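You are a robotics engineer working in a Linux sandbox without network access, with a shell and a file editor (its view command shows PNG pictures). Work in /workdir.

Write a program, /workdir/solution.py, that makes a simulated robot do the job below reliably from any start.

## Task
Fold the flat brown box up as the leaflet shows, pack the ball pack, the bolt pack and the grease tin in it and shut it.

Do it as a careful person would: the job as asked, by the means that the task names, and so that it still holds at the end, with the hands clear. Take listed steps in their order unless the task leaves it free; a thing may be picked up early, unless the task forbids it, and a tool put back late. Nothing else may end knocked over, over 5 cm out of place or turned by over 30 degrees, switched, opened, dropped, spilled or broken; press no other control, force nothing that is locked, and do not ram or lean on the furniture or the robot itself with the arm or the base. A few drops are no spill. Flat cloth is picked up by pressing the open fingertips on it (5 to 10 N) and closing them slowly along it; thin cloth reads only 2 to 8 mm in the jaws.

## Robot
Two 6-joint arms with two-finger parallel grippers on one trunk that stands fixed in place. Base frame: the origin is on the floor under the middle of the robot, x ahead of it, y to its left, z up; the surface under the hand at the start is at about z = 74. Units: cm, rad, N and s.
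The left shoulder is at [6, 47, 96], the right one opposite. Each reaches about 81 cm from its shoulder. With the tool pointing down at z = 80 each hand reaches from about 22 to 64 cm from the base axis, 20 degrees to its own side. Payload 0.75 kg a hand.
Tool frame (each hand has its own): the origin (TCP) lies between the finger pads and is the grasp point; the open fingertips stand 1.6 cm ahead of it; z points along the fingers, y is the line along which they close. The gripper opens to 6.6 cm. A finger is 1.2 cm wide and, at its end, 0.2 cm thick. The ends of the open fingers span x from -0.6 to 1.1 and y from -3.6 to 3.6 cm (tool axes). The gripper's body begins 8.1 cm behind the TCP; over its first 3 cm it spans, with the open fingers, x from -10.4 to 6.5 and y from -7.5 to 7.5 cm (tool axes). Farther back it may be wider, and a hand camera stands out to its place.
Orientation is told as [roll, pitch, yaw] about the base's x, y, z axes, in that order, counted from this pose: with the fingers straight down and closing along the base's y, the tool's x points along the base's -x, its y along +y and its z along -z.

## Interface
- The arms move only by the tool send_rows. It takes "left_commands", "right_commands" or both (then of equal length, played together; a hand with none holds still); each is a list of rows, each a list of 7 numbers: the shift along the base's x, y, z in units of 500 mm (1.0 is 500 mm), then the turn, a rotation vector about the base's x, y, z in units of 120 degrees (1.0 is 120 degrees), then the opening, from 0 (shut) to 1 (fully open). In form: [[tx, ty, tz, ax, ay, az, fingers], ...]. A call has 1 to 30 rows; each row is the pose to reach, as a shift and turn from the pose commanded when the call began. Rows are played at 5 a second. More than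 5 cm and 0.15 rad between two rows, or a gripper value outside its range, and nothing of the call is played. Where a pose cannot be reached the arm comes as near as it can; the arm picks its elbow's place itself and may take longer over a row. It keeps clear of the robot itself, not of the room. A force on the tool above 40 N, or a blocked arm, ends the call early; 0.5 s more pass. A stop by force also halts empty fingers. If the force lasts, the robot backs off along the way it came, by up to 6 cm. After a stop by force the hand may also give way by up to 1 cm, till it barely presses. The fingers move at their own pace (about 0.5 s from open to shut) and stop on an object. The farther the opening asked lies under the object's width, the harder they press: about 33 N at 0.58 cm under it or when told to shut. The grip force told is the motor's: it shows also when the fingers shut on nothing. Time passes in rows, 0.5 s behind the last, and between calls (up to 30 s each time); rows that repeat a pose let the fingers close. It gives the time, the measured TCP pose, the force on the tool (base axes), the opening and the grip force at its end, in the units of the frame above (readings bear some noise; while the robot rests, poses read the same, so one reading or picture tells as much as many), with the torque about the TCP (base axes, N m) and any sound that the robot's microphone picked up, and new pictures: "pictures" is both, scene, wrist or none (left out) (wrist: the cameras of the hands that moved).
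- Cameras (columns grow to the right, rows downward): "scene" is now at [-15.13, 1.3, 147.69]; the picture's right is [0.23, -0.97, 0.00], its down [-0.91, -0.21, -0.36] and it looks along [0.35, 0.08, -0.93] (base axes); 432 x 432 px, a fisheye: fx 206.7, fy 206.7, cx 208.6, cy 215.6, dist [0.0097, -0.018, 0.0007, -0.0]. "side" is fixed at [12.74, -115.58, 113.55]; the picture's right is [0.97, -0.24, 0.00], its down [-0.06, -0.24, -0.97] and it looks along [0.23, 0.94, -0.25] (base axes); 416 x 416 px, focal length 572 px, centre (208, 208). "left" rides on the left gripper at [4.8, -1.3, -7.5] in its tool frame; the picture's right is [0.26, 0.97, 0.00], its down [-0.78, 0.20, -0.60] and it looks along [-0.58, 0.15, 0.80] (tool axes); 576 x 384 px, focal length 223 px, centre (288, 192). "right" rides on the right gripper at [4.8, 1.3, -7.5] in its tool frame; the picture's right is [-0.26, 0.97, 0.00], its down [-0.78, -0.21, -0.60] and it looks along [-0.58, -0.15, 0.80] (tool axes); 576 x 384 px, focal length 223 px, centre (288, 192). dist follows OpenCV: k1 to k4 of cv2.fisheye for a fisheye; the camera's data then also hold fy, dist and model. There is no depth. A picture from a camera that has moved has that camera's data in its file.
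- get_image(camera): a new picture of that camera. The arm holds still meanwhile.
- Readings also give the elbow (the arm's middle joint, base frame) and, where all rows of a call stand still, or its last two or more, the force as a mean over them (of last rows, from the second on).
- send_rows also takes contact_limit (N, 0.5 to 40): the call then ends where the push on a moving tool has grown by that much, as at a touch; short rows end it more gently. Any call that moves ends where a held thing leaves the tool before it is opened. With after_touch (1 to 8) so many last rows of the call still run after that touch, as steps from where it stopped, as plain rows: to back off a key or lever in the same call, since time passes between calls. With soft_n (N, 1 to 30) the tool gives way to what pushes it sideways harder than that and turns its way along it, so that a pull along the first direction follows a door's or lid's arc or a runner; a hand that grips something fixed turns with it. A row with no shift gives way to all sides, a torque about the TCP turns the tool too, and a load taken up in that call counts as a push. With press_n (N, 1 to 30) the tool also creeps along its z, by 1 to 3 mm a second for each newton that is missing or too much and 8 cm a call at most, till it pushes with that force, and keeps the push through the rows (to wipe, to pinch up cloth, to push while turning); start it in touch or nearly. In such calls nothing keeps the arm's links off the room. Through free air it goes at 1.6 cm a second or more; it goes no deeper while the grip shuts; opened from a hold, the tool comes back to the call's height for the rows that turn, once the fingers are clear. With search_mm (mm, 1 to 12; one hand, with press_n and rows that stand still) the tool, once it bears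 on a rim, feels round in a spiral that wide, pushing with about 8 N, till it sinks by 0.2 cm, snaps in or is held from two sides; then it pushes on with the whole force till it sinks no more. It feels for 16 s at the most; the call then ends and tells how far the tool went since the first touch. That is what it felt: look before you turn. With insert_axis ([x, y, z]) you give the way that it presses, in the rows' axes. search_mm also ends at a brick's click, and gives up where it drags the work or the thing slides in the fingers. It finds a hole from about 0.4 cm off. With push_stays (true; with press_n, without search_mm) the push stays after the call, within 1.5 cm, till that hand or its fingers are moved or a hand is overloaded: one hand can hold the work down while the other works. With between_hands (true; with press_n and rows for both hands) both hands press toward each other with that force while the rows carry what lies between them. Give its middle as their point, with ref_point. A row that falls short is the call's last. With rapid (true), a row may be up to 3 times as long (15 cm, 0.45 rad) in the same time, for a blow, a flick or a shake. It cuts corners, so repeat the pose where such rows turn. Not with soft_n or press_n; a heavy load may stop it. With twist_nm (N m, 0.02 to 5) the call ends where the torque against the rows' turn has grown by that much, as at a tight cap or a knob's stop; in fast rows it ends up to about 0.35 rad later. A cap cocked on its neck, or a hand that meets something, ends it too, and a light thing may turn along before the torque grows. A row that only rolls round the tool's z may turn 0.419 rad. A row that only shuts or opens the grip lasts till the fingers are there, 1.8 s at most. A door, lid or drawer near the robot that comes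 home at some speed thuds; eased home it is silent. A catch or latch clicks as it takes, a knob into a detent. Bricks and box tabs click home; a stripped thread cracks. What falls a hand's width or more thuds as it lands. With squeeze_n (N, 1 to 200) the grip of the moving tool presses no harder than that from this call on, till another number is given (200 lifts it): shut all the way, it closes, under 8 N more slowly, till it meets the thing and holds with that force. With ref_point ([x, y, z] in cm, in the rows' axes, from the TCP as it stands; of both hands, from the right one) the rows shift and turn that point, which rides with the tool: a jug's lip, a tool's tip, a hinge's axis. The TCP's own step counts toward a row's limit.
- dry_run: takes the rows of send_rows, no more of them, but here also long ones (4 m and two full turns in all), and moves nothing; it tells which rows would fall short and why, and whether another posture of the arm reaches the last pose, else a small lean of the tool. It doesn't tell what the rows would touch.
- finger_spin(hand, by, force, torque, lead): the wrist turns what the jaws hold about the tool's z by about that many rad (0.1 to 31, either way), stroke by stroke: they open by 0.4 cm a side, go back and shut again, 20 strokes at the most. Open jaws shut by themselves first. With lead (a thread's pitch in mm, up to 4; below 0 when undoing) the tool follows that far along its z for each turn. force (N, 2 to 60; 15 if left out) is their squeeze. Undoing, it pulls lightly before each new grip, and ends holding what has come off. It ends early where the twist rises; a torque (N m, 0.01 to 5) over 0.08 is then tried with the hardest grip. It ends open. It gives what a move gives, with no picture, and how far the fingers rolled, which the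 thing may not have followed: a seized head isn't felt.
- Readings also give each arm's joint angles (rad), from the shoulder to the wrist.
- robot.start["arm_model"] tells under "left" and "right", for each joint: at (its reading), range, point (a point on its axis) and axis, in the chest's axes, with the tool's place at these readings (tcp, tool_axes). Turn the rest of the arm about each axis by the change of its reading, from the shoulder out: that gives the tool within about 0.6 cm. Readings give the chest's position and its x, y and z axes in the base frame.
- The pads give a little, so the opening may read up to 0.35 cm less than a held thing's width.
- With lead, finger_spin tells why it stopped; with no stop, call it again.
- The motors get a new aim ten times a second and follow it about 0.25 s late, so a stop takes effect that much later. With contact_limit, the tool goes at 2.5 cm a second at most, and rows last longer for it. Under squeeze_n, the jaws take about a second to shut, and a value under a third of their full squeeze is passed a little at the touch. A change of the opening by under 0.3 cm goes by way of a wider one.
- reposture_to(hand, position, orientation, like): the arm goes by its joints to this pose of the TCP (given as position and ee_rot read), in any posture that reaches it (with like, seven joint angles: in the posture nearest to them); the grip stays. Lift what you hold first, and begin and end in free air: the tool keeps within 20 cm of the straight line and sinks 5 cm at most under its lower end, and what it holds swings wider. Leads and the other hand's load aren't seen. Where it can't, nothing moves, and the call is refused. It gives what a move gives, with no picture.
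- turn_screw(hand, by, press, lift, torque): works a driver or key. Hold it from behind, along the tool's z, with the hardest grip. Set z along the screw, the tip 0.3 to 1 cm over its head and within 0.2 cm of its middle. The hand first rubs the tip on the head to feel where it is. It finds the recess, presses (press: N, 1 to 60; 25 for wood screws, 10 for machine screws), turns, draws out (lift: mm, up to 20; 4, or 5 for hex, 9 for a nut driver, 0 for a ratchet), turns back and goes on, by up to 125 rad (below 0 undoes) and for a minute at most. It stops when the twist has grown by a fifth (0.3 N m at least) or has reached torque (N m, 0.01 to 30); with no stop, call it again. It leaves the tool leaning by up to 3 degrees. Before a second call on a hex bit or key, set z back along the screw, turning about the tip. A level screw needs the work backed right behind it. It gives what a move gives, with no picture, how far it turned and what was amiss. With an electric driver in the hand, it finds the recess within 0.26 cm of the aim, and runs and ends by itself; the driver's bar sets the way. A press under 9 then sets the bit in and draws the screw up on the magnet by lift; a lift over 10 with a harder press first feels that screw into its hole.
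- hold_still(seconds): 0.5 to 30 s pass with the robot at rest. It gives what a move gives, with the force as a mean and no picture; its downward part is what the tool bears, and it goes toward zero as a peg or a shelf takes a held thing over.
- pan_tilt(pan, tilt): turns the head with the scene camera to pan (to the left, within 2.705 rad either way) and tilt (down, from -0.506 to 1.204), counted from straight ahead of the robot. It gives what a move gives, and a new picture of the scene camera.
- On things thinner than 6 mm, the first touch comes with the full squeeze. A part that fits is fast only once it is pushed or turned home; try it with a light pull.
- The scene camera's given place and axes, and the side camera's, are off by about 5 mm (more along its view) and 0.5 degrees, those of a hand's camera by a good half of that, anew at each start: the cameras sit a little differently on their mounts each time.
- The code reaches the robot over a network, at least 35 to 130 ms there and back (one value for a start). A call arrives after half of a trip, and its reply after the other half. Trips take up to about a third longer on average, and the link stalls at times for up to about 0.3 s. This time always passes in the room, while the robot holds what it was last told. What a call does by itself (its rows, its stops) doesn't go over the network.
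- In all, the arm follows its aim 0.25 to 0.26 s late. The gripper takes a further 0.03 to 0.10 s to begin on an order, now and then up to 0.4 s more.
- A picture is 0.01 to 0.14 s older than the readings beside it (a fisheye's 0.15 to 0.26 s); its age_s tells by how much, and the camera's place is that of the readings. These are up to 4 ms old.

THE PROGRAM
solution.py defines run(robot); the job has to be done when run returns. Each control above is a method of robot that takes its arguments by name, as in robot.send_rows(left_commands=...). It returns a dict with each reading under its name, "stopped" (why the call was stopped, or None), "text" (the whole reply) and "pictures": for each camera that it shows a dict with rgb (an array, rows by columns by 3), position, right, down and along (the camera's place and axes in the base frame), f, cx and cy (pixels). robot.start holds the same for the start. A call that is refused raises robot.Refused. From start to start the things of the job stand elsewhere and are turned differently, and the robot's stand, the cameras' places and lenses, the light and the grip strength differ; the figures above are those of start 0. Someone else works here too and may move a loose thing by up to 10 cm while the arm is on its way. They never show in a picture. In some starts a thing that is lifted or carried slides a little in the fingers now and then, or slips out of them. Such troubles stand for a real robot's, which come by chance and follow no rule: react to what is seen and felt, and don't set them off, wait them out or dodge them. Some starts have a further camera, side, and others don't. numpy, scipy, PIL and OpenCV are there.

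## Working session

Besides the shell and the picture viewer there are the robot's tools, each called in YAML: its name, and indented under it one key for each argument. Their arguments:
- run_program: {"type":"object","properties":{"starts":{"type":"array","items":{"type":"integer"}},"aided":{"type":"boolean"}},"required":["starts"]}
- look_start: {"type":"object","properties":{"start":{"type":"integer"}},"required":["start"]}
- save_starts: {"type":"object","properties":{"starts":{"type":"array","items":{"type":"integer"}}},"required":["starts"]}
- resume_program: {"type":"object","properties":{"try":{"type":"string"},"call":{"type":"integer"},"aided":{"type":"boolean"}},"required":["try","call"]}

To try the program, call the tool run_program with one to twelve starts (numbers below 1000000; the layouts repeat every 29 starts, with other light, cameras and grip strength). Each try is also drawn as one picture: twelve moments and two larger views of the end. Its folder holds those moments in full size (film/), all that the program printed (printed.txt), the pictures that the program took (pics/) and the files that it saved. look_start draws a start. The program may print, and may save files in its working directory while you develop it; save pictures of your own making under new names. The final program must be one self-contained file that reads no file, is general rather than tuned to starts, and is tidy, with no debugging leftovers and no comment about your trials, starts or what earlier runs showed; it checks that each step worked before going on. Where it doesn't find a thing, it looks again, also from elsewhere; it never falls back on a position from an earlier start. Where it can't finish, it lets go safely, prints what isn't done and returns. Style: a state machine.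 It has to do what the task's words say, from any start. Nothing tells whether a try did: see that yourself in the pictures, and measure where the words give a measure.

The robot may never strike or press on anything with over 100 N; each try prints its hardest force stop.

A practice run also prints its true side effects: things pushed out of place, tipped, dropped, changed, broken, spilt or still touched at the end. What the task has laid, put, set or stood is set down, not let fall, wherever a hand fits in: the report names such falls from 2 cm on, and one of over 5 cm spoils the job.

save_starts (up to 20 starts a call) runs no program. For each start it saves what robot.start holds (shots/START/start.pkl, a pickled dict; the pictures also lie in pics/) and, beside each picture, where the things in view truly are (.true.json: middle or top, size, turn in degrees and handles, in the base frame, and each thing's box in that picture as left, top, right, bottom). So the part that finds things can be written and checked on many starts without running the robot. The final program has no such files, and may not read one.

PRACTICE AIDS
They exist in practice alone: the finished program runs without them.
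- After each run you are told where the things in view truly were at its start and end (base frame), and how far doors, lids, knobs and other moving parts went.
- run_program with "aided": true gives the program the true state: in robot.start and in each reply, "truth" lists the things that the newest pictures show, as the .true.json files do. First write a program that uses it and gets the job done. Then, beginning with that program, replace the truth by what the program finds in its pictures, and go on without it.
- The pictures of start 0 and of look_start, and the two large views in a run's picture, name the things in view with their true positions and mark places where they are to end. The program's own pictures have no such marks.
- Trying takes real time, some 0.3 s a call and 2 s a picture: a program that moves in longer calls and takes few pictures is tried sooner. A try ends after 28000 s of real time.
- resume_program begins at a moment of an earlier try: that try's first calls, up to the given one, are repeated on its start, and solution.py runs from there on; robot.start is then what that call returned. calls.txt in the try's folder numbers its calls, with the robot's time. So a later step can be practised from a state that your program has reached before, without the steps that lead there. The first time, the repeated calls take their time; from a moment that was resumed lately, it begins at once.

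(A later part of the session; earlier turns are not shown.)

```bash
cd /workdir; cat src/d_rig* src/e_items*; cat dev/harness.py dev/full.py dev/e25.py dev/mk.py
```

```text
# ---------------------------------------------------------------- moving and looking

class Trouble(Exception):
    """A step did not go as planned. It may name an earlier state to go back to."""

    def __init__(self, what, back_to=None):
        super().__init__(what)
        self.back_to = back_to


def require(condition, otherwise, back_to=None):
    if not condition:
        raise Trouble(otherwise, back_to)


def hand_axes(yaw, toward_y=0, toward_x=0):
    """A hand pointing down, turned by yaw, with its body then leaning toward +y and +x (degrees)."""
    return turn(Y, toward_x) @ turn(X, -toward_y) @ turn(Z, yaw) @ TOOL_DOWN


def item_axes(yaw, lean):
    """A hand pointing down and turned by yaw, leaning about the line of its jaws toward its camera."""
    return turn(Z, yaw) @ hand_axes(0, 0, -lean)


def divide(moments, step, swing, settle=False):
    """Fills in between the moments, each a goal for every hand, so that no hand goes farther than a step or a swing."""
    filled = []
    for before, after in zip(moments, moments[1:]):
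        count = int(np.ceil(max(max(np.linalg.norm(b.tip - a.tip) / step, np.linalg.norm(rotvec(b.rotation @ a.rotation.T)) / swing, 1e-3)
                                for a, b in zip(before, after))))
        filled += [[a.toward(b, (n + 1) / count) for a, b in zip(before, after)] for n in range(count)]
        if settle and count > 2:
            filled.append(after)
    return filled


class Rig:
    """Both arms, the cameras and what is known of the box."""

    def __init__(self, robot):
        self.robot = robot
        self.arms = {hand: Arm(hand, robot.start) for hand in HANDS}
        self.box = Tracker(self.arms)
        self.clicks = 0

    def at(self, tip, rotation, width=OPEN, push=(0, 0, 0)):
        """A goal given in the box's frame."""
        axes = self.box.axes
        return Goal(self.box.origin + axes @ tip, axes @ rotation, width, axes @ push)

    def tip(self, hand):
        """Where a hand's fingertips are, in the box's frame."""
        return (self.arms[hand].true_tip()[0] - self.box.origin) @ self.box.axes

    def take(self, reply):
        for arm in self.arms.values():
            arm.read(reply)
        self.clicks += reply["text"].count("click")
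        return reply

    def move(self, paths, step=3.5, rest=0, free=False, laden=False, **options):
        """Plays each hand's list of goals, together. Free moves end in the air, where the arm's lag can be learnt.

        Card that springs off the fingers stops a call like a dropped thing does; unless the hand is laden, the move goes on.
        """
        arms = [self.arms[hand] for hand in paths]
        count = max(map(len, paths.values()))
        corners = [[path[min(k, len(path) - 1)] for path in paths.values()] for k in range(count)]
        goals = divide([[arm.present() for arm in arms]] + corners, step, 0.125, free)
        aims = [[arm.aim(goal) for arm, goal in zip(arms, moment)] for moment in goals + goals[-1:] * rest]
        commands = divide([[arm.command for arm in arms]] + aims, 4.9, 0.147)
        for first in range(0, len(commands), 30):
            rows = {arm.name + "_commands": arm.rows(track) for arm, track in zip(arms, zip(*commands[first:first + 30]))}
            reply = self.take(self.robot.send_rows(**rows, **options, pictures="none"))
            if stop := "a hand fell short" if "short by" in reply["text"] else reply["stopped"]:
                pushing = {hand: [arm.present()] for hand, arm in self.arms.items() if arm.goal.push.any()}
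                for arm in self.arms.values():
                    arm.restart()
                require("left the tool" in stop and not laden, stop)
                played = min(first + int(re.search(r"row (\d+)", stop)[1]), len(goals))
                return self.move(pushing | dict(zip(paths, zip(*goals[played - 1:]))), step, rest, free and not pushing, **options)
        if free:
            for hand in paths:
                self.arms[hand].learn()

    def grip(self, hand, width):
        goal = self.arms[hand].present()
        self.move({hand: [Goal(goal.tip, goal.rotation, width, goal.push)]}, rest=2)

    def rise(self, *hands_and_height):
        """The hands stop pushing and go straight up."""
        *hands, height = hands_and_height
        starts = {hand: self.arms[hand].present() for hand in hands}
        self.move({hand: [Goal(start.tip + up * Z, start.rotation, start.width) for up in (0, 0.7, height)] for hand, start in starts.items()},
                  rest=1, free=True)

    def wait(self, seconds):
        self.take(self.robot.hold_still(seconds=seconds))

    def view(self, camera):
        return View(camera, self.robot.get_image(camera=camera)["pictures"][camera], self.arms)

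    def look(self, *cameras, moved=False):
        """Brings what is known of the box up to date, searching nearby if it may have moved or doesn't fit the pictures."""
        box, views = self.box, [self.view(camera) for camera in cameras]
        if moved:
            box.locate(views)
        box.loosen(0.3, 1)
        fits = [box.update(view) for view in views]
        if max(fits) < 1 and min(fits) < 0:
            views.insert(0, self.view("scene"))
            box.locate(views)
            require(max([box.update(view) for view in views]) > 0, "the box isn't where it was")
# ---------------------------------------------------------------- seeing the table and the things to pack

ITEM_HEIGHT, GRIP_HEIGHT = 2.0, 0.6
WITHIN_REACH = ((20, 65), (-7, 47))  # of the left hand, in x and y


class Item:
    """A thing to pack: its top is a rim of one colour round a white label."""

    def __init__(self, name, tint, size, label, berth):
        self.name, self.tint, self.size, self.label, self.berth = name, tint, vec(*size), vec(*label), vec(*berth, CARD)
        self.round = size[0] == size[1]
        self.centre, self.yaw, self.fell = None, 0.0, False

    def template(self, cell, yaw):
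        """Weights that reward colour on the rim and punish it on the label and round the thing."""
        steps = np.arange(-int(5 / cell), int(5 / cell) + 1) * cell
        local = np.stack(np.meshgrid(steps, steps, indexing="ij"), -1) @ turn(Z, yaw)[:2, :2]

        def beyond(size):
            return np.linalg.norm(local, axis=-1) - size[0] / 2 if self.round else (np.abs(local) - size / 2).max(-1)

        label, body = beyond(self.label), beyond(self.size)
        parts = ((label > 0) & (body < 0), 1), ((label < 0) & (label > -1), -1), ((body > 1.0) & (body < 2.0), -0.9)
        return sum(weight * part / part.sum() for part, weight in parts).astype(np.float32)

    def find(self, camera, near=None, floor=0.0):
        """Searches the table or the box's floor, near a point or all over. Returns whether the thing shows there."""
        bounds, cell, enough = (WITHIN_REACH, 0.15, 0.26) if near is None else (near[:2, None] + (-6, 6), 0.1, 0.2)
        xs, ys = (np.arange(low - 5, high + 5, cell) for low, high in bounds)
        plan = camera.plan_view(xs, ys, TABLE + floor + ITEM_HEIGHT).astype(np.float32)
        logs = np.log(plan + 25)
        table = (plan.max(2) > 70) & (brownness(plan) < 0.3)
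        if table.any():
            logs -= np.median(logs[table], 0)
        colour = np.clip(self.tint(*np.moveaxis(logs, 2, 0)), 0, None) * (plan.max(2) > 35)
        evidence = np.tanh(colour / 0.25).astype(np.float32)
        best = enough
        for yaw in [0] if self.round else np.arange(-90, 90, 4):
            template = self.template(cell, yaw)
            _, score, _, (column, row) = cv2.minMaxLoc(cv2.matchTemplate(evidence, template, cv2.TM_CCORR))
            if score > best:
                best, self.yaw = score, float(yaw)
                self.centre = vec(xs[row + len(template) // 2], ys[column + len(template) // 2], TABLE + floor)
        return best > enough


def things_to_pack():
    return [Item("ball pack", lambda r, g, b: np.minimum(b - g, (b - r) / 2), (5.4, 3.8), (4.65, 3.1), (-3.0, 2.7)),
            Item("bolt pack", lambda r, g, b: g - np.maximum(r, b), (5.6, 3.4), (4.85, 2.75), (3.1, 2.7)),
            Item("grease tin", lambda r, g, b: (r - g - 1.5 * np.abs(g - b)) / 2, (5.4, 5.4), (3.8, 3.8), (0, -3.5))]


class Table:
    """The table's near and left edges, and where it is bare, from a picture of the scene."""

    CELL = 0.4

    def __init__(self, camera):
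        self.xs, self.ys = np.arange(14, 70, self.CELL), np.arange(-2, 56, self.CELL)
        plan = cv2.GaussianBlur(camera.plan_view(self.xs, self.ys, TABLE).astype(np.float32), (0, 0), 0.8)
        plan /= np.median(plan[(self.xs > 33) & (self.xs < 58)][:, (self.ys > 18) & (self.ys < 32)])
        along_x, along_y = (np.abs(np.roll(plan, 2, k) - np.roll(plan, -2, k)).max(2) for k in (0, 1))
        self.left = self.first_edge(self.ys, np.percentile(along_y[(self.xs > 33) & (self.xs < 58)], 40, 0), self.ys > 25)
        stretch = (self.ys > self.left - 24) & (self.ys < self.left - 2)
        self.near = self.first_edge(self.xs[::-1], np.percentile(along_x[:, stretch], 40, 1)[::-1], self.xs[::-1] < 38)
        self.room = cv2.distanceTransform((np.hypot(along_x, along_y) < 0.25).astype(np.uint8), cv2.DIST_L2, 5) * self.CELL

    @staticmethod
    def first_edge(places, steps, allowed):
        for k in np.flatnonzero(allowed[:-4]):
            if steps[k] > 0.07 and steps[k] == steps[k:k + 4].max():
                return places[k]
        raise Trouble("an edge of the table doesn't show")

    def bare_spots(self, radius):
        """Points of the table that have nothing within that radius."""
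        x, y = np.meshgrid(self.xs, self.ys, indexing="ij")
        bare = (self.room > radius) & (x > self.near + radius) & (y < self.left - radius)
        return np.c_[x[bare], y[bare], np.full(bare.sum(), TABLE)]


# ---------------------------------------------------------------- DEV HARNESS
import pickle, base64, json, time
LOG = open('log.txt', 'a')
def log(*a): print(*a, file=LOG, flush=True)
def f2(v, n=2): return '[' + ' '.join(f'{x:.{n}f}' for x in np.ravel(v)) + ']'
TRUE_NAME = {'back wall': 'back wall', 'right back ear': 'near back ear', 'left back ear': 'far back ear', 'right front ear': 'near front ear', 'left front ear': 'far front ear', 'right side': 'near side', 'left side': 'far side', 'lid': 'lid', 'right lid wing': 'near wing', 'left lid wing': 'far wing', 'front wall': 'front wall', 'wall top': 'wall top', 'inner wall': 'inner wall', 'lid flap': 'flap'}
def short(n): return {"far wing":"FWG","near wing":"NWG"}.get(n) or ("".join(w[0] for w in n.split()).upper() if " " in n else n)
class DEV: n = 0; truth = {}; job = None; angles = {}; clock = 0; hist = []; state = ''
class DevRobot:
    def __init__(s, robot):
        s._r = robot; s.start = robot.start; s.Refused = robot.Refused; s._truth(robot.start)
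    def _truth(s, r):
        DEV.clock = r.get('clock', DEV.clock)
        for t in r.get('truth') or []:
            n = t['name'].replace('flat brown box ', ''); DEV.truth[n] = t
            if n in TRUE_NAME: DEV.angles[TRUE_NAME[n]] = t['now']
    def __getattr__(s, name):
        f = getattr(s._r, name)
        def call(**k):
            dump()
            if name == 'send_rows' and DEV.state in FILM: k['pictures'] = 'wrist'
            try: r = f(**k)
            except s._r.Refused as e:
                log(DEV.n, 'REFUSED', name, e); raise
            DEV.n += 1; s._truth(r)
            for l in r['text'].split('\n'):
                if l.strip() and not l.startswith(('clock', 'left_', 'right_', 'chest', 'head', 'left joints', 'right joints', 'truth', 'taken', 'stops so far')): log(DEV.n, '  !', l[:260])
            return r
        return call
def plain(o):
    if isinstance(o, Goal): return ('Goal', o.__dict__)
    if isinstance(o, Table): return ('Table', {k: (v.astype(np.float16) if k == 'room' else v) for k, v in o.__dict__.items()})
    if isinstance(o, Item): return None
    if isinstance(o, list) and o and isinstance(o[0], Item): return ('Items', [{k: v for k, v in i.__dict__.items() if k != 'tint'} for i in o])
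    return o
def state():
    j = DEV.job; g = j.rig
    return dict(n=DEV.n, clicks=g.clicks, state=DEV.state, arms={h: {k: plain(v) for k, v in a.__dict__.items()} for h, a in g.arms.items()},
                box={k: v for k, v in g.box.__dict__.items() if k != 'arms'}, truth=DEV.truth, angles=DEV.angles,
                job={k: plain(v) for k, v in j.__dict__.items() if k not in ('rig', 'box', 'arms', 'robot')})
PENDING = {}
def dump():
    if DEV.job is not None and DEV.n in PENDING:
        with open('states.pkl', 'ab') as f: pickle.dump(PENDING.pop(DEV.n), f)
def mark():
    if DEV.job is not None: PENDING[DEV.n] = pickle.loads(pickle.dumps(state()))
def restore(j, blob):
    s = pickle.loads(base64.b64decode(blob)); DEV.n = s['n']; DEV.truth = s['truth']; DEV.angles = s['angles']; j.rig.clicks = s.get('clicks', 0)
    def un(v):
        if not (isinstance(v, tuple) and len(v) == 2 and isinstance(v[0], str)): return v
        if v[0] == 'Goal': return Goal(**v[1])
        if v[0] == 'Table': t = Table.__new__(Table); t.__dict__.update(v[1]); return t
        if v[0] == 'Items':
            out = things_to_pack()
            for i, d in zip(out, v[1]): i.__dict__.update({k: w for k, w in d.items() if k != 'berth'})
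            return out
        return v
    for h, d in s['arms'].items(): j.rig.arms[h].__dict__.update({k: un(v) for k, v in d.items()})
    j.rig.box.__dict__.update(s['box']); j.__dict__.update({k: un(v) for k, v in s['job'].items()})
def status():
    b = DEV.job.rig.box; t = DEV.truth.get('flat brown box'); o = f'est{f2(b.x[:2],1)} {np.degrees(b.x[2]):.1f}'
    if t: o += f" T{f2(t['centre'],1)} {t['yaw']%360-180:.0f}" + (f" tilt{t['tilt']}" if t['tilt'] else '')
    for c in CREASES:
        if abs(b.angle(c)) > 2 or abs(DEV.angles.get(c, 0)) > 2: o += f" {short(c)}={b.angle(c):.0f}" + (f"/{DEV.angles[c]:.0f}" if c in DEV.angles else '')
    return o
_move = Rig.move
def move(self, paths, *a, **k):
    try: return _move(self, paths, *a, **k)
    except Trouble as e:
        log(DEV.n, 'STOP', e); raise
    finally:
        o = f'{DEV.n} t={DEV.clock:.0f}'
        for h in (HANDS if VERBOSE > 1 else paths):
            arm = self.arms[h]; B = self.box.axes; p, R = arm.true_tip()
            o += f" |{h[0]} {f2(self.tip(h))} d{f2((p-arm.goal.tip)@B)} e{np.degrees(np.linalg.norm(rotvec(R@arm.goal.rotation.T))):.1f} F{f2(arm.force@B,0)} w{arm.width:.2f}"
        log(o); mark()
        if DEV.state in FILM: log('     ', status())
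Rig.move = move
_update = Tracker.update
def update(self, view, *a, **k):
    r = _update(self, view, *a, **k)
    if DEV.job is not None: log(DEV.n, 'see', view.name, r, status()); mark()
    return r
Tracker.update = update
_wait = Rig.wait
def wait(self, s): _wait(self, s); mark()
Rig.wait = wait
_view = Rig.view
def view(self, c):
    v = _view(self, c); mark(); return v
Rig.view = view
VERBOSE = 1
_find = Item.find
def find(self, *a, **k):
    r = _find(self, *a, **k); t = DEV.truth.get(self.name)
    if r: log(DEV.n, 'item', self.name, f2(self.centre[:2], 1), self.yaw, *((f2(t['centre'], 1), (t['yaw'] + 90) % 180 - 90) if t else ())); mark()
    return r
Item.find = find
def peek(cam='scene'):
    DEV.job.rig.view(cam); log(DEV.n, 'peek', cam, status())
def traced(cls, name, label):
    f = getattr(cls, name)
    def g(self, *a, **k):
        r = f(self, *a, **k); log(DEV.n, label, *[x for x in a if isinstance(x, (str, dict, int, float))], '->', round(float(r), 2)); return r
    setattr(cls, name, g)
traced(Tracker, 'favours', 'favours'); traced(Job, 'pry', 'pry'); traced(Hinge, 'angle', 'hinge'); traced(Tracker, 'search', 'search')
_init = Job.__init__
def init(self, robot):
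    _init(self, robot); DEV.job = self
    if SAVED: restore(self, SAVED)
Job.__init__ = init
_states_of = states_of
def states_of(job):
    states = _states_of(job); order = list(states); skip = set(order[:order.index(BEGIN)]) if BEGIN else set()
    def wrap(name, action):
        def f():
            if name in skip: skip.discard(name); return
            if name == UNTIL: raise KeyboardInterrupt
            DEV.state = name; mark(); log('==', name, DEV.n, f't={DEV.clock:.0f}')
            if name in BEFORE: BEFORE.pop(name)(job)
            try: action()
            except Trouble as e: log('== TROUBLE', name, DEV.n, e); raise
            if PEEK and not FAKE: peek('scene')
        return f
    return {n: (wrap(n, a), b) for n, (a, b) in states.items()}
_run = run
def run(robot):
    try:
        if 'experiment' in globals(): experiment(Job(DevRobot(robot)))
        else: _run(DevRobot(robot))
    except KeyboardInterrupt: pass
    except Exception:
        import traceback; log(traceback.format_exc())
    finally: dump(); log('END', DEV.n, f't={DEV.clock:.0f}', status())
FILM = (); FAKE = False; BEGIN = UNTIL = None; PEEK = True; BEFORE = {}
def sync(*names):
    """dev only: take crease angles from the truth"""
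    for c in names or CREASES:
        if c in DEV.angles: DEV.job.box.expect(c, DEV.angles[c], 3 if abs(DEV.angles[c]) > 1 else 0.2)
    mark()
pass
BEGIN="fold up the front wall"; UNTIL="fold the far wing"; FILM=("fold up the front wall","roll the front wall over the ears","lock its tabs")
import sys,glob,pickle,base64
# mk.py exp.py [run call]   builds the dev solution.py ;  mk.py final  builds the real one
src=''.join(open(f).read() for f in sorted(glob.glob('/workdir/src/*.py')))
if sys.argv[1]=='final':
    open('/workdir/solution.py','w').write(src); sys.exit()
blob=None
if len(sys.argv)>2:
    d=glob.glob(f'/workdir/runs/{sys.argv[2]}*')[0]; f=open(d+'/states.pkl','rb'); have=[]
    try:
        while True:
            s=pickle.load(f); have.append(s['n'])
            if s['n']==int(sys.argv[3]): blob=base64.b64encode(pickle.dumps(s)).decode()
    except EOFError: pass
    assert blob, have
    print('resume',d.replace('/workdir/',''),sys.argv[3])
out=src+'\n'+open('/workdir/dev/harness.py').read()+f'\nSAVED={blob!r}\n'+open(sys.argv[1]).read()
compile(out,'solution.py','exec')
open('/workdir/solution.py','w').write(out)
```

```bash
cd /workdir; cat src/c_track*; diff /tmp/src_052/f_job.py src/f_job.py
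```

```text
# ---------------------------------------------------------------- seeing the box

class Camera:
    """A picture with its camera's place."""

    def __init__(self, picture):
        self.picture = picture
        self.eye = vec(*picture["position"])
        self.axes = np.column_stack([picture[key] for key in ("right", "down", "along")])
        self.f = picture["f"]

    def move(self, pivot, rotation, shift):
        self.eye, self.axes = pivot + rotation @ (self.eye - pivot) + shift, rotation @ self.axes

    def project(self, points):
        """Pixel columns and rows, counted from the middle of the first pixel."""
        local, p = (points - self.eye) @ self.axes, self.picture
        if p.get("model") == "fisheye":
            radius = np.maximum(np.hypot(local[..., 0], local[..., 1]), 1e-9)
            angle = np.arctan2(radius, local[..., 2])
            scale = angle * np.polyval([*p["dist"][::-1], 1], angle ** 2) / radius
        else:
            scale = 1 / np.maximum(local[..., 2], 0.05)
        return local[..., :2] * scale[..., None] * (p["f"], p.get("fy", p["f"])) + (p["cx"] - 0.5, p["cy"] - 0.5)

    def plan_view(self, xs, ys, height):
        """The picture as it would look from above on a level plane; rows go with x, columns with y."""
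        points = np.stack(np.broadcast_arrays(xs[:, None], ys[None], height), -1)
        pixels = self.project(points).astype(np.float32)
        return cv2.remap(self.picture["rgb"], pixels[..., 0], pixels[..., 1], cv2.INTER_LINEAR)


def brownness(rgb):
    rgb = rgb.astype(np.float32) + 10
    return np.log(rgb[..., 0] / rgb[..., 2])


class View:
    """A picture's feature maps, with the state of the arms when it was taken."""

    def __init__(self, name, picture, arms):
        self.name, self.picture = name, picture
        smooth = cv2.GaussianBlur(picture["rgb"].astype(np.float32), (0, 0), 0.6)
        self.brown, self.light = brownness(smooth), np.log(smooth.mean(2) + 10)
        self.covered = np.zeros(self.brown.shape, np.uint8)
        self.blockers = np.vstack([arm.spheres() for hand, arm in arms.items() if hand != name])
        if name in arms:
            arm = self.arm = arms[name]
            self.q, self.width = arm.q, arm.width
            self.cover_fingers()

    def cover_fingers(self):
        camera = Camera(self.picture)
        point, rotation = self.arm.forward(self.q)[:2]
        for s in (-1, 1):
            corners = vec(*[(x, s * (self.width / 2 + y), z) for x, y, z in FINGER])
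            hull = cv2.convexHull(np.clip(camera.project(point + corners @ rotation.T), -3000, 3000).astype(np.int32))
            cv2.fillConvexPoly(self.covered, hull, 1)
        self.covered = cv2.dilate(self.covered, np.ones((15, 15), np.uint8))

    def shows(self, camera, points):
        """Which points lie in the picture with no arm before them."""
        distance = np.linalg.norm(points - camera.eye, axis=1, keepdims=True)
        balls = self.blockers[:, :3] - camera.eye
        ahead = (points - camera.eye) / distance @ balls.T
        along = np.clip(ahead, 0, distance)
        clear = ((balls ** 2).sum(1) - 2 * along * ahead + along ** 2 > self.blockers[:, 3] ** 2).all(1)
        pixels = camera.project(points)
        return clear & ((pixels > 2) & (pixels < vec(*self.brown.shape[::-1]) - 3)).all(1)

    def profiles(self, image, pixels, normals, offsets, order=1, outside=np.nan):
        at = pixels[:, None] + offsets[None, :, None] * normals[:, None]
        return map_coordinates(image, [at[..., 1], at[..., 0]], order=order, cval=outside)

    def steps(self, image, pixels, normals, reach):
        """How much the image falls across each normal, at offsets within the reach; NaN where it is covered."""
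        offsets = np.arange(-reach - 1.5, reach + 1.6, 0.5)
        values = self.profiles(image, pixels, normals, offsets)
        values[self.profiles(self.covered, pixels, normals, offsets, 0, 1) > 0] = np.nan
        return values[:, :-6] - values[:, 6:], offsets[3:-3]


FINGER = [(x, y, z) for z, xs, ys in ((1.55, (-0.15, 0.9), (0, 0.15)), (-3.0, (-2.2, 2.2), (0.3, 2.35)),
                                      (-4.7, (-2.9, 2.9), (0.4, 2.7))) for x in xs for y in ys]
FINGER_EDGES = [((0.88, 0, 1.55), (-0.12, 0, 1.55)), ((-0.12, 0, 1.55), (-0.72, 0.1, 0.05)),
                ((0.88, 0.1, 1.55), (1.18, 0.83, 0.05))]


def peaks(strength, offsets):
    """The place and height of each profile's highest peak."""
    strength = np.nan_to_num(strength)
    best, height = strength.argmax(1), strength.max(1)
    near = np.abs(np.arange(len(offsets)) - best[:, None]) < 5
    weight = np.clip(strength - 0.5 * height[:, None], 0, None) * near
    inside = (best > 0) & (best < len(offsets) - 1)
    return (weight * offsets).sum(1) / np.maximum(weight.sum(1), 1e-9), height * inside


class Tracker:
    """Kalman filter over the box's place and creases and the errors of the arms and cameras."""

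    PLACE, ANGLES, SCENE, JITTER = slice(0, 3), slice(3, 17), slice(17, 23), slice(47, 53)
    JOINTS = {"left": slice(23, 29), "right": slice(35, 41)}
    STRETCH = {"left": slice(29, 32), "right": slice(41, 44)}
    MOUNT = {"left": slice(32, 35), "right": slice(44, 47)}

    def __init__(self, arms):
        self.arms = arms
        self.x = np.zeros(53)
        self.x[0] = 40
        self.half_brown = dict.fromkeys((*HANDS, "scene"), 0.3)  # for each camera, the shade between card and table
        arm = [0.02, 0.015, 0.015, 0.05, 0.04, 0.04] + [0.15, 0.15, 0.4] + [0.3] * 3
        self.cov = np.diag(np.square([2, 2, 0.1] + [0.002] * 14 + [0.5] * 3 + [0.01] * 3 + 2 * arm + [0.1] * 6))

    @property
    def origin(self):
        return vec(self.x[0], self.x[1], TABLE)

    @property
    def axes(self):
        return spin(Z, self.x[2])

    def angle(self, crease):
        return np.degrees(self.x[3 + CREASES.index(crease)])

    def angles(self, supposed):
        """All creases' angles in radians, with some supposed to stand otherwise."""
        return [np.radians(supposed[name]) if name in supposed else angle for name, angle in zip(CREASES, self.x[self.ANGLES])]

    def poses(self, supposed=()):
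        return panel_poses(self.x[self.PLACE], self.angles(supposed))

    def point(self, panel, flat, supposed=()):
        """Where a point of the flat blank is, in the box's frame."""
        rotations, shifts = self.poses(supposed)
        return (rotations[NAMES.index(panel)] @ flat + shifts[NAMES.index(panel)] - self.origin) @ self.axes

    def reset(self, index, value, spread):
        self.x[index] = value
        self.cov[index, :] = self.cov[:, index] = 0
        self.cov[index, index] = spread ** 2

    def expect(self, crease, degrees, spread):
        self.reset(3 + CREASES.index(crease), np.radians(degrees), np.radians(spread))

    def loosen(self, shift, degrees):
        """The box may have moved by about that much."""
        self.cov[self.PLACE, self.PLACE] += np.diag(np.square([shift, shift, np.radians(degrees)]))

    def camera(self, view):
        """The view's camera at its true place, and the twist (about the origin) that each state gives it."""
        camera, x = Camera(view.picture), self.x
        twists = np.zeros((len(x), 6))

        def free(part, pivot):
            camera.move(pivot, matrix(x[part][3:]), x[part][:3])
            twists[part] = np.block([[np.eye(3), np.zeros((3, 3))], [np.cross(pivot, np.eye(3)), np.eye(3)]])

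        if view.name == "scene":
            free(self.SCENE, camera.eye)
            return camera, twists
        hand = view.name
        read, read_axes = view.arm.forward(view.q)[:2]
        true, axes, jacobian, joints = view.arm.forward(view.q + x[self.JOINTS[hand]])
        camera.move(read, axes @ read_axes.T, true - read + axes @ (x[self.STRETCH[hand]] + x[self.MOUNT[hand]]))
        twists[self.JOINTS[hand]] = np.c_[np.cross(joints, jacobian[3:].T), jacobian[3:].T]
        twists[self.STRETCH[hand], :3] = twists[self.MOUNT[hand], :3] = axes.T
        free(self.JITTER, true)
        return camera, twists

    def edges(self, view, camera, poses):
        """The card's edges that the camera can see: points, panels, pixels, outward normals, and whether card lies behind."""
        rotations, shifts = poses[0][EDGE_PANELS], poses[1][EDGE_PANELS]
        points = np.einsum("nij,nj->ni", rotations, EDGE_POINTS) + shifts
        outward, face = np.einsum("nij,nj->ni", rotations, EDGE_NORMALS), rotations[:, :, 2]
        distance = np.linalg.norm(points - camera.eye, axis=1, keepdims=True)
        sight = (points - camera.eye) / distance
        across = unit(np.cross(np.cross(face, outward), sight))
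        across *= np.sign((across * outward).sum(1, keepdims=True))
        seen = np.abs((face * sight).sum(1)) > 0.12
        seen &= first_card(poses, camera.eye, points - 0.05 * outward) > 1 - 0.5 / distance[:, 0]
        points = points + face * np.sign((across * face).sum(1, keepdims=True)) * CARD / 2
        beyond = first_card(poses, camera.eye, points + across * np.maximum(3 * distance / camera.f, 0.3))
        seen &= beyond > 1 + 1.0 / distance[:, 0]
        seen &= view.shows(camera, points)
        pixels = camera.project(points)
        tangent = camera.project(points + 0.05 * np.cross(face, outward)) - pixels
        normals = unit(tangent[:, ::-1] * (1, -1))
        normals *= np.sign((normals * (camera.project(points + 0.05 * across) - pixels)).sum(1, keepdims=True))
        return points[seen], EDGE_PANELS[seen], pixels[seen], normals[seen], np.isfinite(beyond[seen])

    def sensitivity(self, camera, twists, poses, points, panels, normals):
        """Pixels that each edge point moves along its normal, per unit of each state."""
        pixels = camera.project(points)
        slope = np.stack([((camera.project(points + 0.01 * e) - pixels) * normals).sum(1) / 0.01 for e in np.eye(3)], 1)
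        twists = -twists
        twists[0, :3], twists[1, :3], twists[2] = X, Y, np.r_[np.cross(self.origin, Z), Z]
        for k, name in enumerate(CREASES, 1):
            axis, point = poses[0][k] @ PANELS[name][2], poses[0][k] @ vec(*PANELS[name][1], 0) + poses[1][k]
            twists[2 + k] = np.r_[np.cross(point, axis), axis]
        rates = np.c_[slope, np.cross(points, slope)] @ twists.T
        rates[:, self.ANGLES] *= CARRIES[panels]
        return rates, np.linalg.norm(slope, axis=1)

    def update(self, view):
        """Fits the model to the card's outline. Returns 1 if the picture fits, -1 if it doesn't, 0 if it shows too little."""
        for k, spread in zip(range(47, 53), [0.1] * 3 + [0.005] * 3):
            self.reset(k, 0, spread)
        prior, precision = self.x.copy(), np.linalg.inv(self.cov)
        cov, expected, count = self.cov, 0, 0
        for shrink in (1, 0.7, 0.45, 0.3, 0.18, 0.1, 0, 0):
            (camera, twists), poses = self.camera(view), self.poses()
            points, panels, pixels, normals, on_card = self.edges(view, camera, poses)
            points, panels, pixels, normals = (a[~on_card] for a in (points, panels, pixels, normals))
            if len(points) < 10:
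                break
            rates, scale = self.sensitivity(camera, twists, poses, points, panels, normals)
            reach = np.clip(3 * shrink * np.sqrt(((rates @ self.cov) * rates).sum(1)), 2 + 0.2 * scale, 45)
            steps, offsets = view.steps(view.brown, pixels, normals, np.ceil(reach.max()))
            shown = np.isfinite(steps[:, len(offsets) // 2])
            miss, height = peaks(steps * np.clip(1.5 - np.abs(offsets) / reach[:, None], 0, 1), offsets)
            found = shown & (height > 0.12)
            noise = np.hypot(0.5, 0.12 * scale)
            tolerance = np.maximum(noise, reach / 4)
            state = self.x
            for _ in range(5):
                residual = miss - rates @ (state - self.x)
                weight = found / (1 + (residual / tolerance) ** 2) ** 2 / (2 * np.hypot(noise, shrink * reach / 4)) ** 2
                cov = np.linalg.inv(precision + rates.T @ (weight[:, None] * rates))
                state = prior + cov @ rates.T @ (weight * (miss + rates @ (self.x - prior)))
            self.x = state
            expected, count = shown.sum(), (found & (np.abs(residual) < 2 * noise)).sum()
        if count < max(expected / 2, 20):
            self.x = prior
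        else:
            self.cov = (cov + cov.T) / 2
            self.half_brown[view.name] = np.median(view.profiles(view.brown, pixels + miss[:, None] * normals, normals, np.zeros(1))[found])
        for hand, arm in self.arms.items():
            arm.offsets, arm.stretch = self.x[self.JOINTS[hand]].copy(), self.x[self.STRETCH[hand]].copy()
        return 1 if count >= max(expected / 2, 20) else -int(expected >= 30 and count < 0.4 * expected)

    def locate(self, views):
        """Tries places within 4 cm and 15 degrees of the supposed one, and takes that where the card's outline shows best."""
        tries = vec(*product(np.linspace(-1, 1, 13), repeat=3))
        moves, scores = tries * (4, 4, np.radians(15)), -8 * (tries ** 2).sum(1)
        turns = matrix(moves[:, 2:] * Z)
        for view in views:
            camera = self.camera(view)[0]
            points, _, _, normals, on_card = self.edges(view, camera, self.poses())
            points, normals = points[~on_card], normals[~on_card]
            pixels = camera.project((points - self.origin) @ turns.transpose(0, 2, 1) + self.origin + (moves * (1, 1, 0))[:, None])
            across = normals * 0.6 * camera.f / np.linalg.norm(points - camera.eye, axis=1, keepdims=True)
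            brown = np.where(view.covered, np.nan, view.brown)
            inside, outside = (map_coordinates(brown, (pixels + s * across).T[::-1], order=0, cval=np.nan) for s in (-1, 1))
            scores += np.nansum(np.clip((inside - outside) / 0.25, -1, 1), 0)
        self.x[self.PLACE] += moves[scores.argmax()]
        self.loosen(0.7, 2.5)

    def favours(self, first, second, *views):
        """Of the places where two sets of crease angles would look different, the share that looks like the first."""
        votes = np.concatenate([self.votes(view, first, second) for view in views])
        return (votes.sum() + 3) / (len(votes) + 6)

    def votes(self, view, first, second):
        camera, guesses = self.camera(view)[0], [self.poses(first), self.poses(second)]
        panels = FACE_PANELS[CARRIES[FACE_PANELS][:, [CREASES.index(name) for name in {**first, **second}]].any(1)]
        points = np.vstack([np.einsum("nij,nj->ni", rotations[panels], FACE_POINTS[np.isin(FACE_PANELS, panels)]) + shifts[panels]
                            for rotations, shifts in guesses])
        points = points[view.shows(camera, points)]
        columns, rows = np.round(camera.project(points)).astype(int).T
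        card = [np.isfinite(first_card(poses, camera.eye, points)) for poses in guesses]
        telling = (card[0] != card[1]) & (view.covered[rows, columns] == 0)
        agrees = (view.brown[rows, columns] > self.half_brown[view.name]) == card[0]
        return agrees[telling]

    def find_mount(self, view):
        """Finds how a hand's camera sits on its mount from where the open fingertips show."""
        point, rotation = view.arm.forward(view.q)[:2]
        ends = vec(*[[(x, s * (view.width / 2 + y), z) for x, y, z in edge] for s in (-1, 1) for edge in FINGER_EDGES])
        parts = np.linspace(0.2, 0.8, 7)[:, None, None]
        points = (ends[:, 0] + parts * (ends[:, 1] - ends[:, 0])).reshape(-1, 3)
        tangents = np.tile(ends[:, 1] - ends[:, 0], (len(parts), 1))
        middles = np.c_[np.full(len(points), 0.3), np.sign(points[:, 1]) * (view.width / 2 + 0.4), np.zeros(len(points))]
        camera, shift = Camera(view.picture), np.zeros(3)

        def pixels(local):
            return camera.project(point + (local - shift) @ rotation.T)

        for reach in (14, 8, 4, 3):
            at = pixels(points)
            normals = unit((pixels(points + 0.05 * tangents) - at)[:, ::-1] * (1, -1))
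            normals *= np.sign((normals * (at - pixels(middles))).sum(1, keepdims=True))
            offsets = np.arange(-reach - 1, reach + 1.1, 0.5)
            values = np.exp(view.profiles(view.light, at, normals, offsets))
            miss, height = peaks(values[:, 4:] - values[:, :-4], offsets[2:-2])
            rates = np.stack([((pixels(points - 0.01 * e) - at) * normals).sum(1) / 0.01 for e in np.eye(3)], 1)
            step = np.zeros(3)
            for _ in range(5):
                weight = (height > 15) / (1 + ((miss - rates @ step) / (reach / 3)) ** 2)
                step = np.linalg.solve(rates.T @ (weight[:, None] * rates) + 10 * np.eye(3), rates.T @ (weight * miss) - 10 * shift)
            shift = shift + step
        if np.mean((height > 15) & (np.abs(miss) < 1.5)) < 0.6:
            return False
        for k, value in enumerate(shift):
            self.reset(self.MOUNT[view.name].start + k, value, 0.05)
        return True

    def search(self, view, turns, stands):
        """Searches the table for the box's shape, turned by these angles and with its creases in one of these stands. Returns whether it shows."""
        cell, span = 0.5, 36
        camera = self.camera(view)[0]
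        xs, ys = np.arange(25 - span, 60 + span, cell), np.arange(-35 - span, 20 + span, cell)
        plan = camera.plan_view(xs, ys, TABLE + CARD)
        brown = brownness(plan)
        table = (xs[:, None] > 25) & (xs[:, None] < 65) & (np.abs(ys + 10) < 40) & (plan.max(2) > 70)
        low, high = np.percentile(brown[table], (25, 94))
        evidence = np.clip((brown - (low + high) / 2) / (high - low + 1e-6) * 4, -1, 1) * (plan.max(2) > 70) * (xs[:, None] > 23)
        found = []
        for stand, yaw in product(stands, self.x[2] + np.radians(turns)):
            shape = np.zeros((int(2 * span / cell) + 1,) * 2, np.float32)
            for rotation, shift, outline in zip(*panel_poses((*self.x[:2], yaw), self.angles(stand)), OUTLINES):
                rays = outline @ rotation.T + shift - camera.eye
                shadow = camera.eye + rays * (TABLE + CARD / 2 - camera.eye[2]) / rays[:, 2:]
                cv2.fillConvexPoly(shape, np.round(((shadow - self.origin)[:, 1::-1] + span) / cell).astype(np.int32), 1)
            shape = 2 * shape - cv2.dilate(shape, np.ones((9, 9), np.uint8))
            _, score, _, (column, row) = cv2.minMaxLoc(cv2.matchTemplate(evidence.astype(np.float32), shape, cv2.TM_CCORR))
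            found.append((score / np.abs(shape).sum(), (xs[row] + span, ys[column] + span, yaw), stand))
        score, place, stand = max(found, key=lambda match: match[0])
        before = self.x.copy(), self.cov.copy()
        self.x[self.PLACE] = place
        self.loosen(1.0, 3)
        for crease, degrees in stand.items():
            self.expect(crease, degrees, 7)
        if score > 0.4 and self.update(view) >= 0:
            return True
        self.x, self.cov = before
        return False

4c4
< WINGS = ("far wing", "near wing")
---
> WINGS, ROLLED = ("far wing", "near wing"), ("front wall", "wall top", "inner wall")
67d66
<                 self.box.update(scene)
144c143
<             rig.move({"left": [Goal(item.centre + height * Z, rotation, OPEN) for height in (2.8, GRIP_HEIGHT)]}, step=1.2, rest=1)
---
>             rig.move({"left": [Goal(item.centre + height * Z, rotation, OPEN) for height in (2.8, GRIP_HEIGHT)]}, step=0.6, rest=1)
167c166
<         rig.move({"left": [Goal(end.tip + above * Z, rotation, 0, -down * Z) for above, down in ((1, 0), (0, 0), (0, 3))]}, step=1, rest=1)
---
>         rig.move({"left": [Goal(end.tip + above * Z, rotation, 0, -down * Z) for above, down in ((1, 0), (0, 0), (0, 3))]}, step=0.5, rest=1)
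388c387,390
<         """One finger turns the inner wall over the ears while the other backs the front wall."""
---
>         """One finger turns the inner wall over the ears while the other backs the front wall.
> 
>         It presses close to the creases at first, or the inner one would take the bend that the outer one needs.
>         """
391,392c393,396
<         def upper(front, over):
<             return box.point("inner wall", vec(0, 17.3, -CARD / 2), {"front wall": front, "wall top": over / 2, "inner wall": over / 2})
---
>         def upper(front, over, along=1.25):
>             inner = min(over / 2, 42)
>             folds = {"front wall": front, "wall top": over - inner, "inner wall": inner}
>             return box.point("inner wall", vec(0, INNER_Y + along, -CARD / 2), folds)
398,399c402,403
<             rotation = hand_axes(0, 55)
<             return rig.at(tip + 2.5 * rotation[:, 1], rotation, 5)
---
>             rotation = hand_axes(0, 52)
>             return rig.at(tip + 1.5 * rotation[:, 1], rotation, 3)
405,406c409,410
<         def spanning(front, over, height):
<             high, low = upper(front, over), lower(front, height)
---
>         def spanning(over, height, force, along=1.25):
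>             high, low, (cos, sin) = upper(89, over, along), lower(89, height), polar(1, over)
408c412
<             return rig.at((high + low) / 2, hand_axes(0, lean), np.linalg.norm(high - low), -3 * polar(1, over)[1] * Z)
---
>             return rig.at((high + low) / 2, hand_axes(0, lean), np.linalg.norm(high - low), -force * vec(0, max(cos, 0) + 0.1, sin))
413c417,418
<             path = [leaning(upper(51, 24) + 2 * Y), leaning(upper(62, 30)), leaning(upper(76, 40)), spanning(86, 58, 3.9)]
---
>             path = [leaning(upper(51, 24) + 2 * Y), leaning(upper(62, 26)), leaning(upper(76, 30)), leaning(upper(88, 36)),
>                     spanning(60, 4.3, 9), spanning(85, 4.2, 11)]
415c420
<             path = [backing(45, 2.5), backing(50), backing(65), backing(80)]
---
>             path = [backing(45, 2.5), backing(50), backing(65), backing(80), spanning(85, 4.2, 3)]
417,418c422,423
<         rig.move({"left": path[1:]}, step=1, rest=1)
<         for crease in ("front wall", "wall top", "inner wall"):
---
>         rig.move({"left": path[1:]}, step=0.8, rest=1)
>         for crease in ROLLED:
420,422c425,428
<         rig.move({"left": [spanning(86, 75, 3.6), spanning(86, 90, 3.3), spanning(86, 112, 2.9)]}, step=0.6, rest=1)
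<         rig.move({"right": [self.bearing("right", 0), rig.at((0, -3.3, 7.5), hand_axes(-90, -15)), rig.at((0, -14, 10), hand_axes(-90, -15))]}, free=True)
<         rig.move({"left": [spanning(87, 135, 2.5)]}, step=0.6, rest=1)
---
>         rig.move({"left": [spanning(110, 3.9, 12), spanning(130, 3.6, 13)]}, step=0.3, rest=8)
>         away = [rig.at(tip, hand_axes(-90, -15)) for tip in ((0, -3.3, 7.5), (0, -14, 10))]
>         rig.move({"right": [self.bearing("right", 0), *away]}, free=True)
>         rig.move({"left": [spanning(130, 3.3, 6, 1.8), spanning(135, 2.5, 3, 3.15)]}, step=0.6, rest=1)
435c441
<         for _ in range(6):
---
>         for _ in range(4):
437a444,445
>                 wipe = [astride(7.3, 8.3, 1.1 - down / 30, 0, down) for down in (0, 0, 0, 4, 8, 12, 16, 16, 16, 16, 8, 0)]
>                 rig.move({"left": wipe}, squeeze_n=7)
440,443c448,455
<         require(arm.width < 1.1, "the inner wall doesn't go upright")
<         rig.move({"left": [astride(7.3, 8.3, 1.1 - down / 30, 0, down) for down in (0, 0, 0, 4, 8, 12, 16, 16, 16, 16, 8, 0)]}, squeeze_n=7)
<         rig.move({"left": [astride(7.0, 8.6, 1.0), astride(5.5, 10.5, 1.0)]}, rest=1, squeeze_n=200)
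<         rig.move({"left": [astride(5.5, 10.5, 8), on_top(8.5), on_top(6.5)]}, rest=1, free=True)
---
>         for crease in ROLLED:
>             self.box.expect(crease, 89.5, 5)
>         self.pin({"right": (0, -16, -10)}, 12)
>         rig.move({"left": [astride(7.0, 8.6, 1.0), astride(5.7, 12.3, 1.0)]}, rest=2, squeeze_n=200)
>         rig.move({"left": [astride(5.7, 12.3, 10)]}, rest=1, free=True)
>         if not rig.clicks:
>             self.confirm("left", "front wall", 89.5, dict.fromkeys(ROLLED, 89.5))
>         rig.move({"left": [on_top(8.5), on_top(6.5)]}, rest=1, free=True)
445c457
<         rig.rise("left", 5)
---
>         rig.rise(*HANDS, 7)
447c459
<         for crease in ("front wall", "wall top", "inner wall", "far side", "near side", "far front ear", "near front ear"):
---
>         for crease in (*ROLLED, "far side", "near side", "far front ear", "near front ear"):
```

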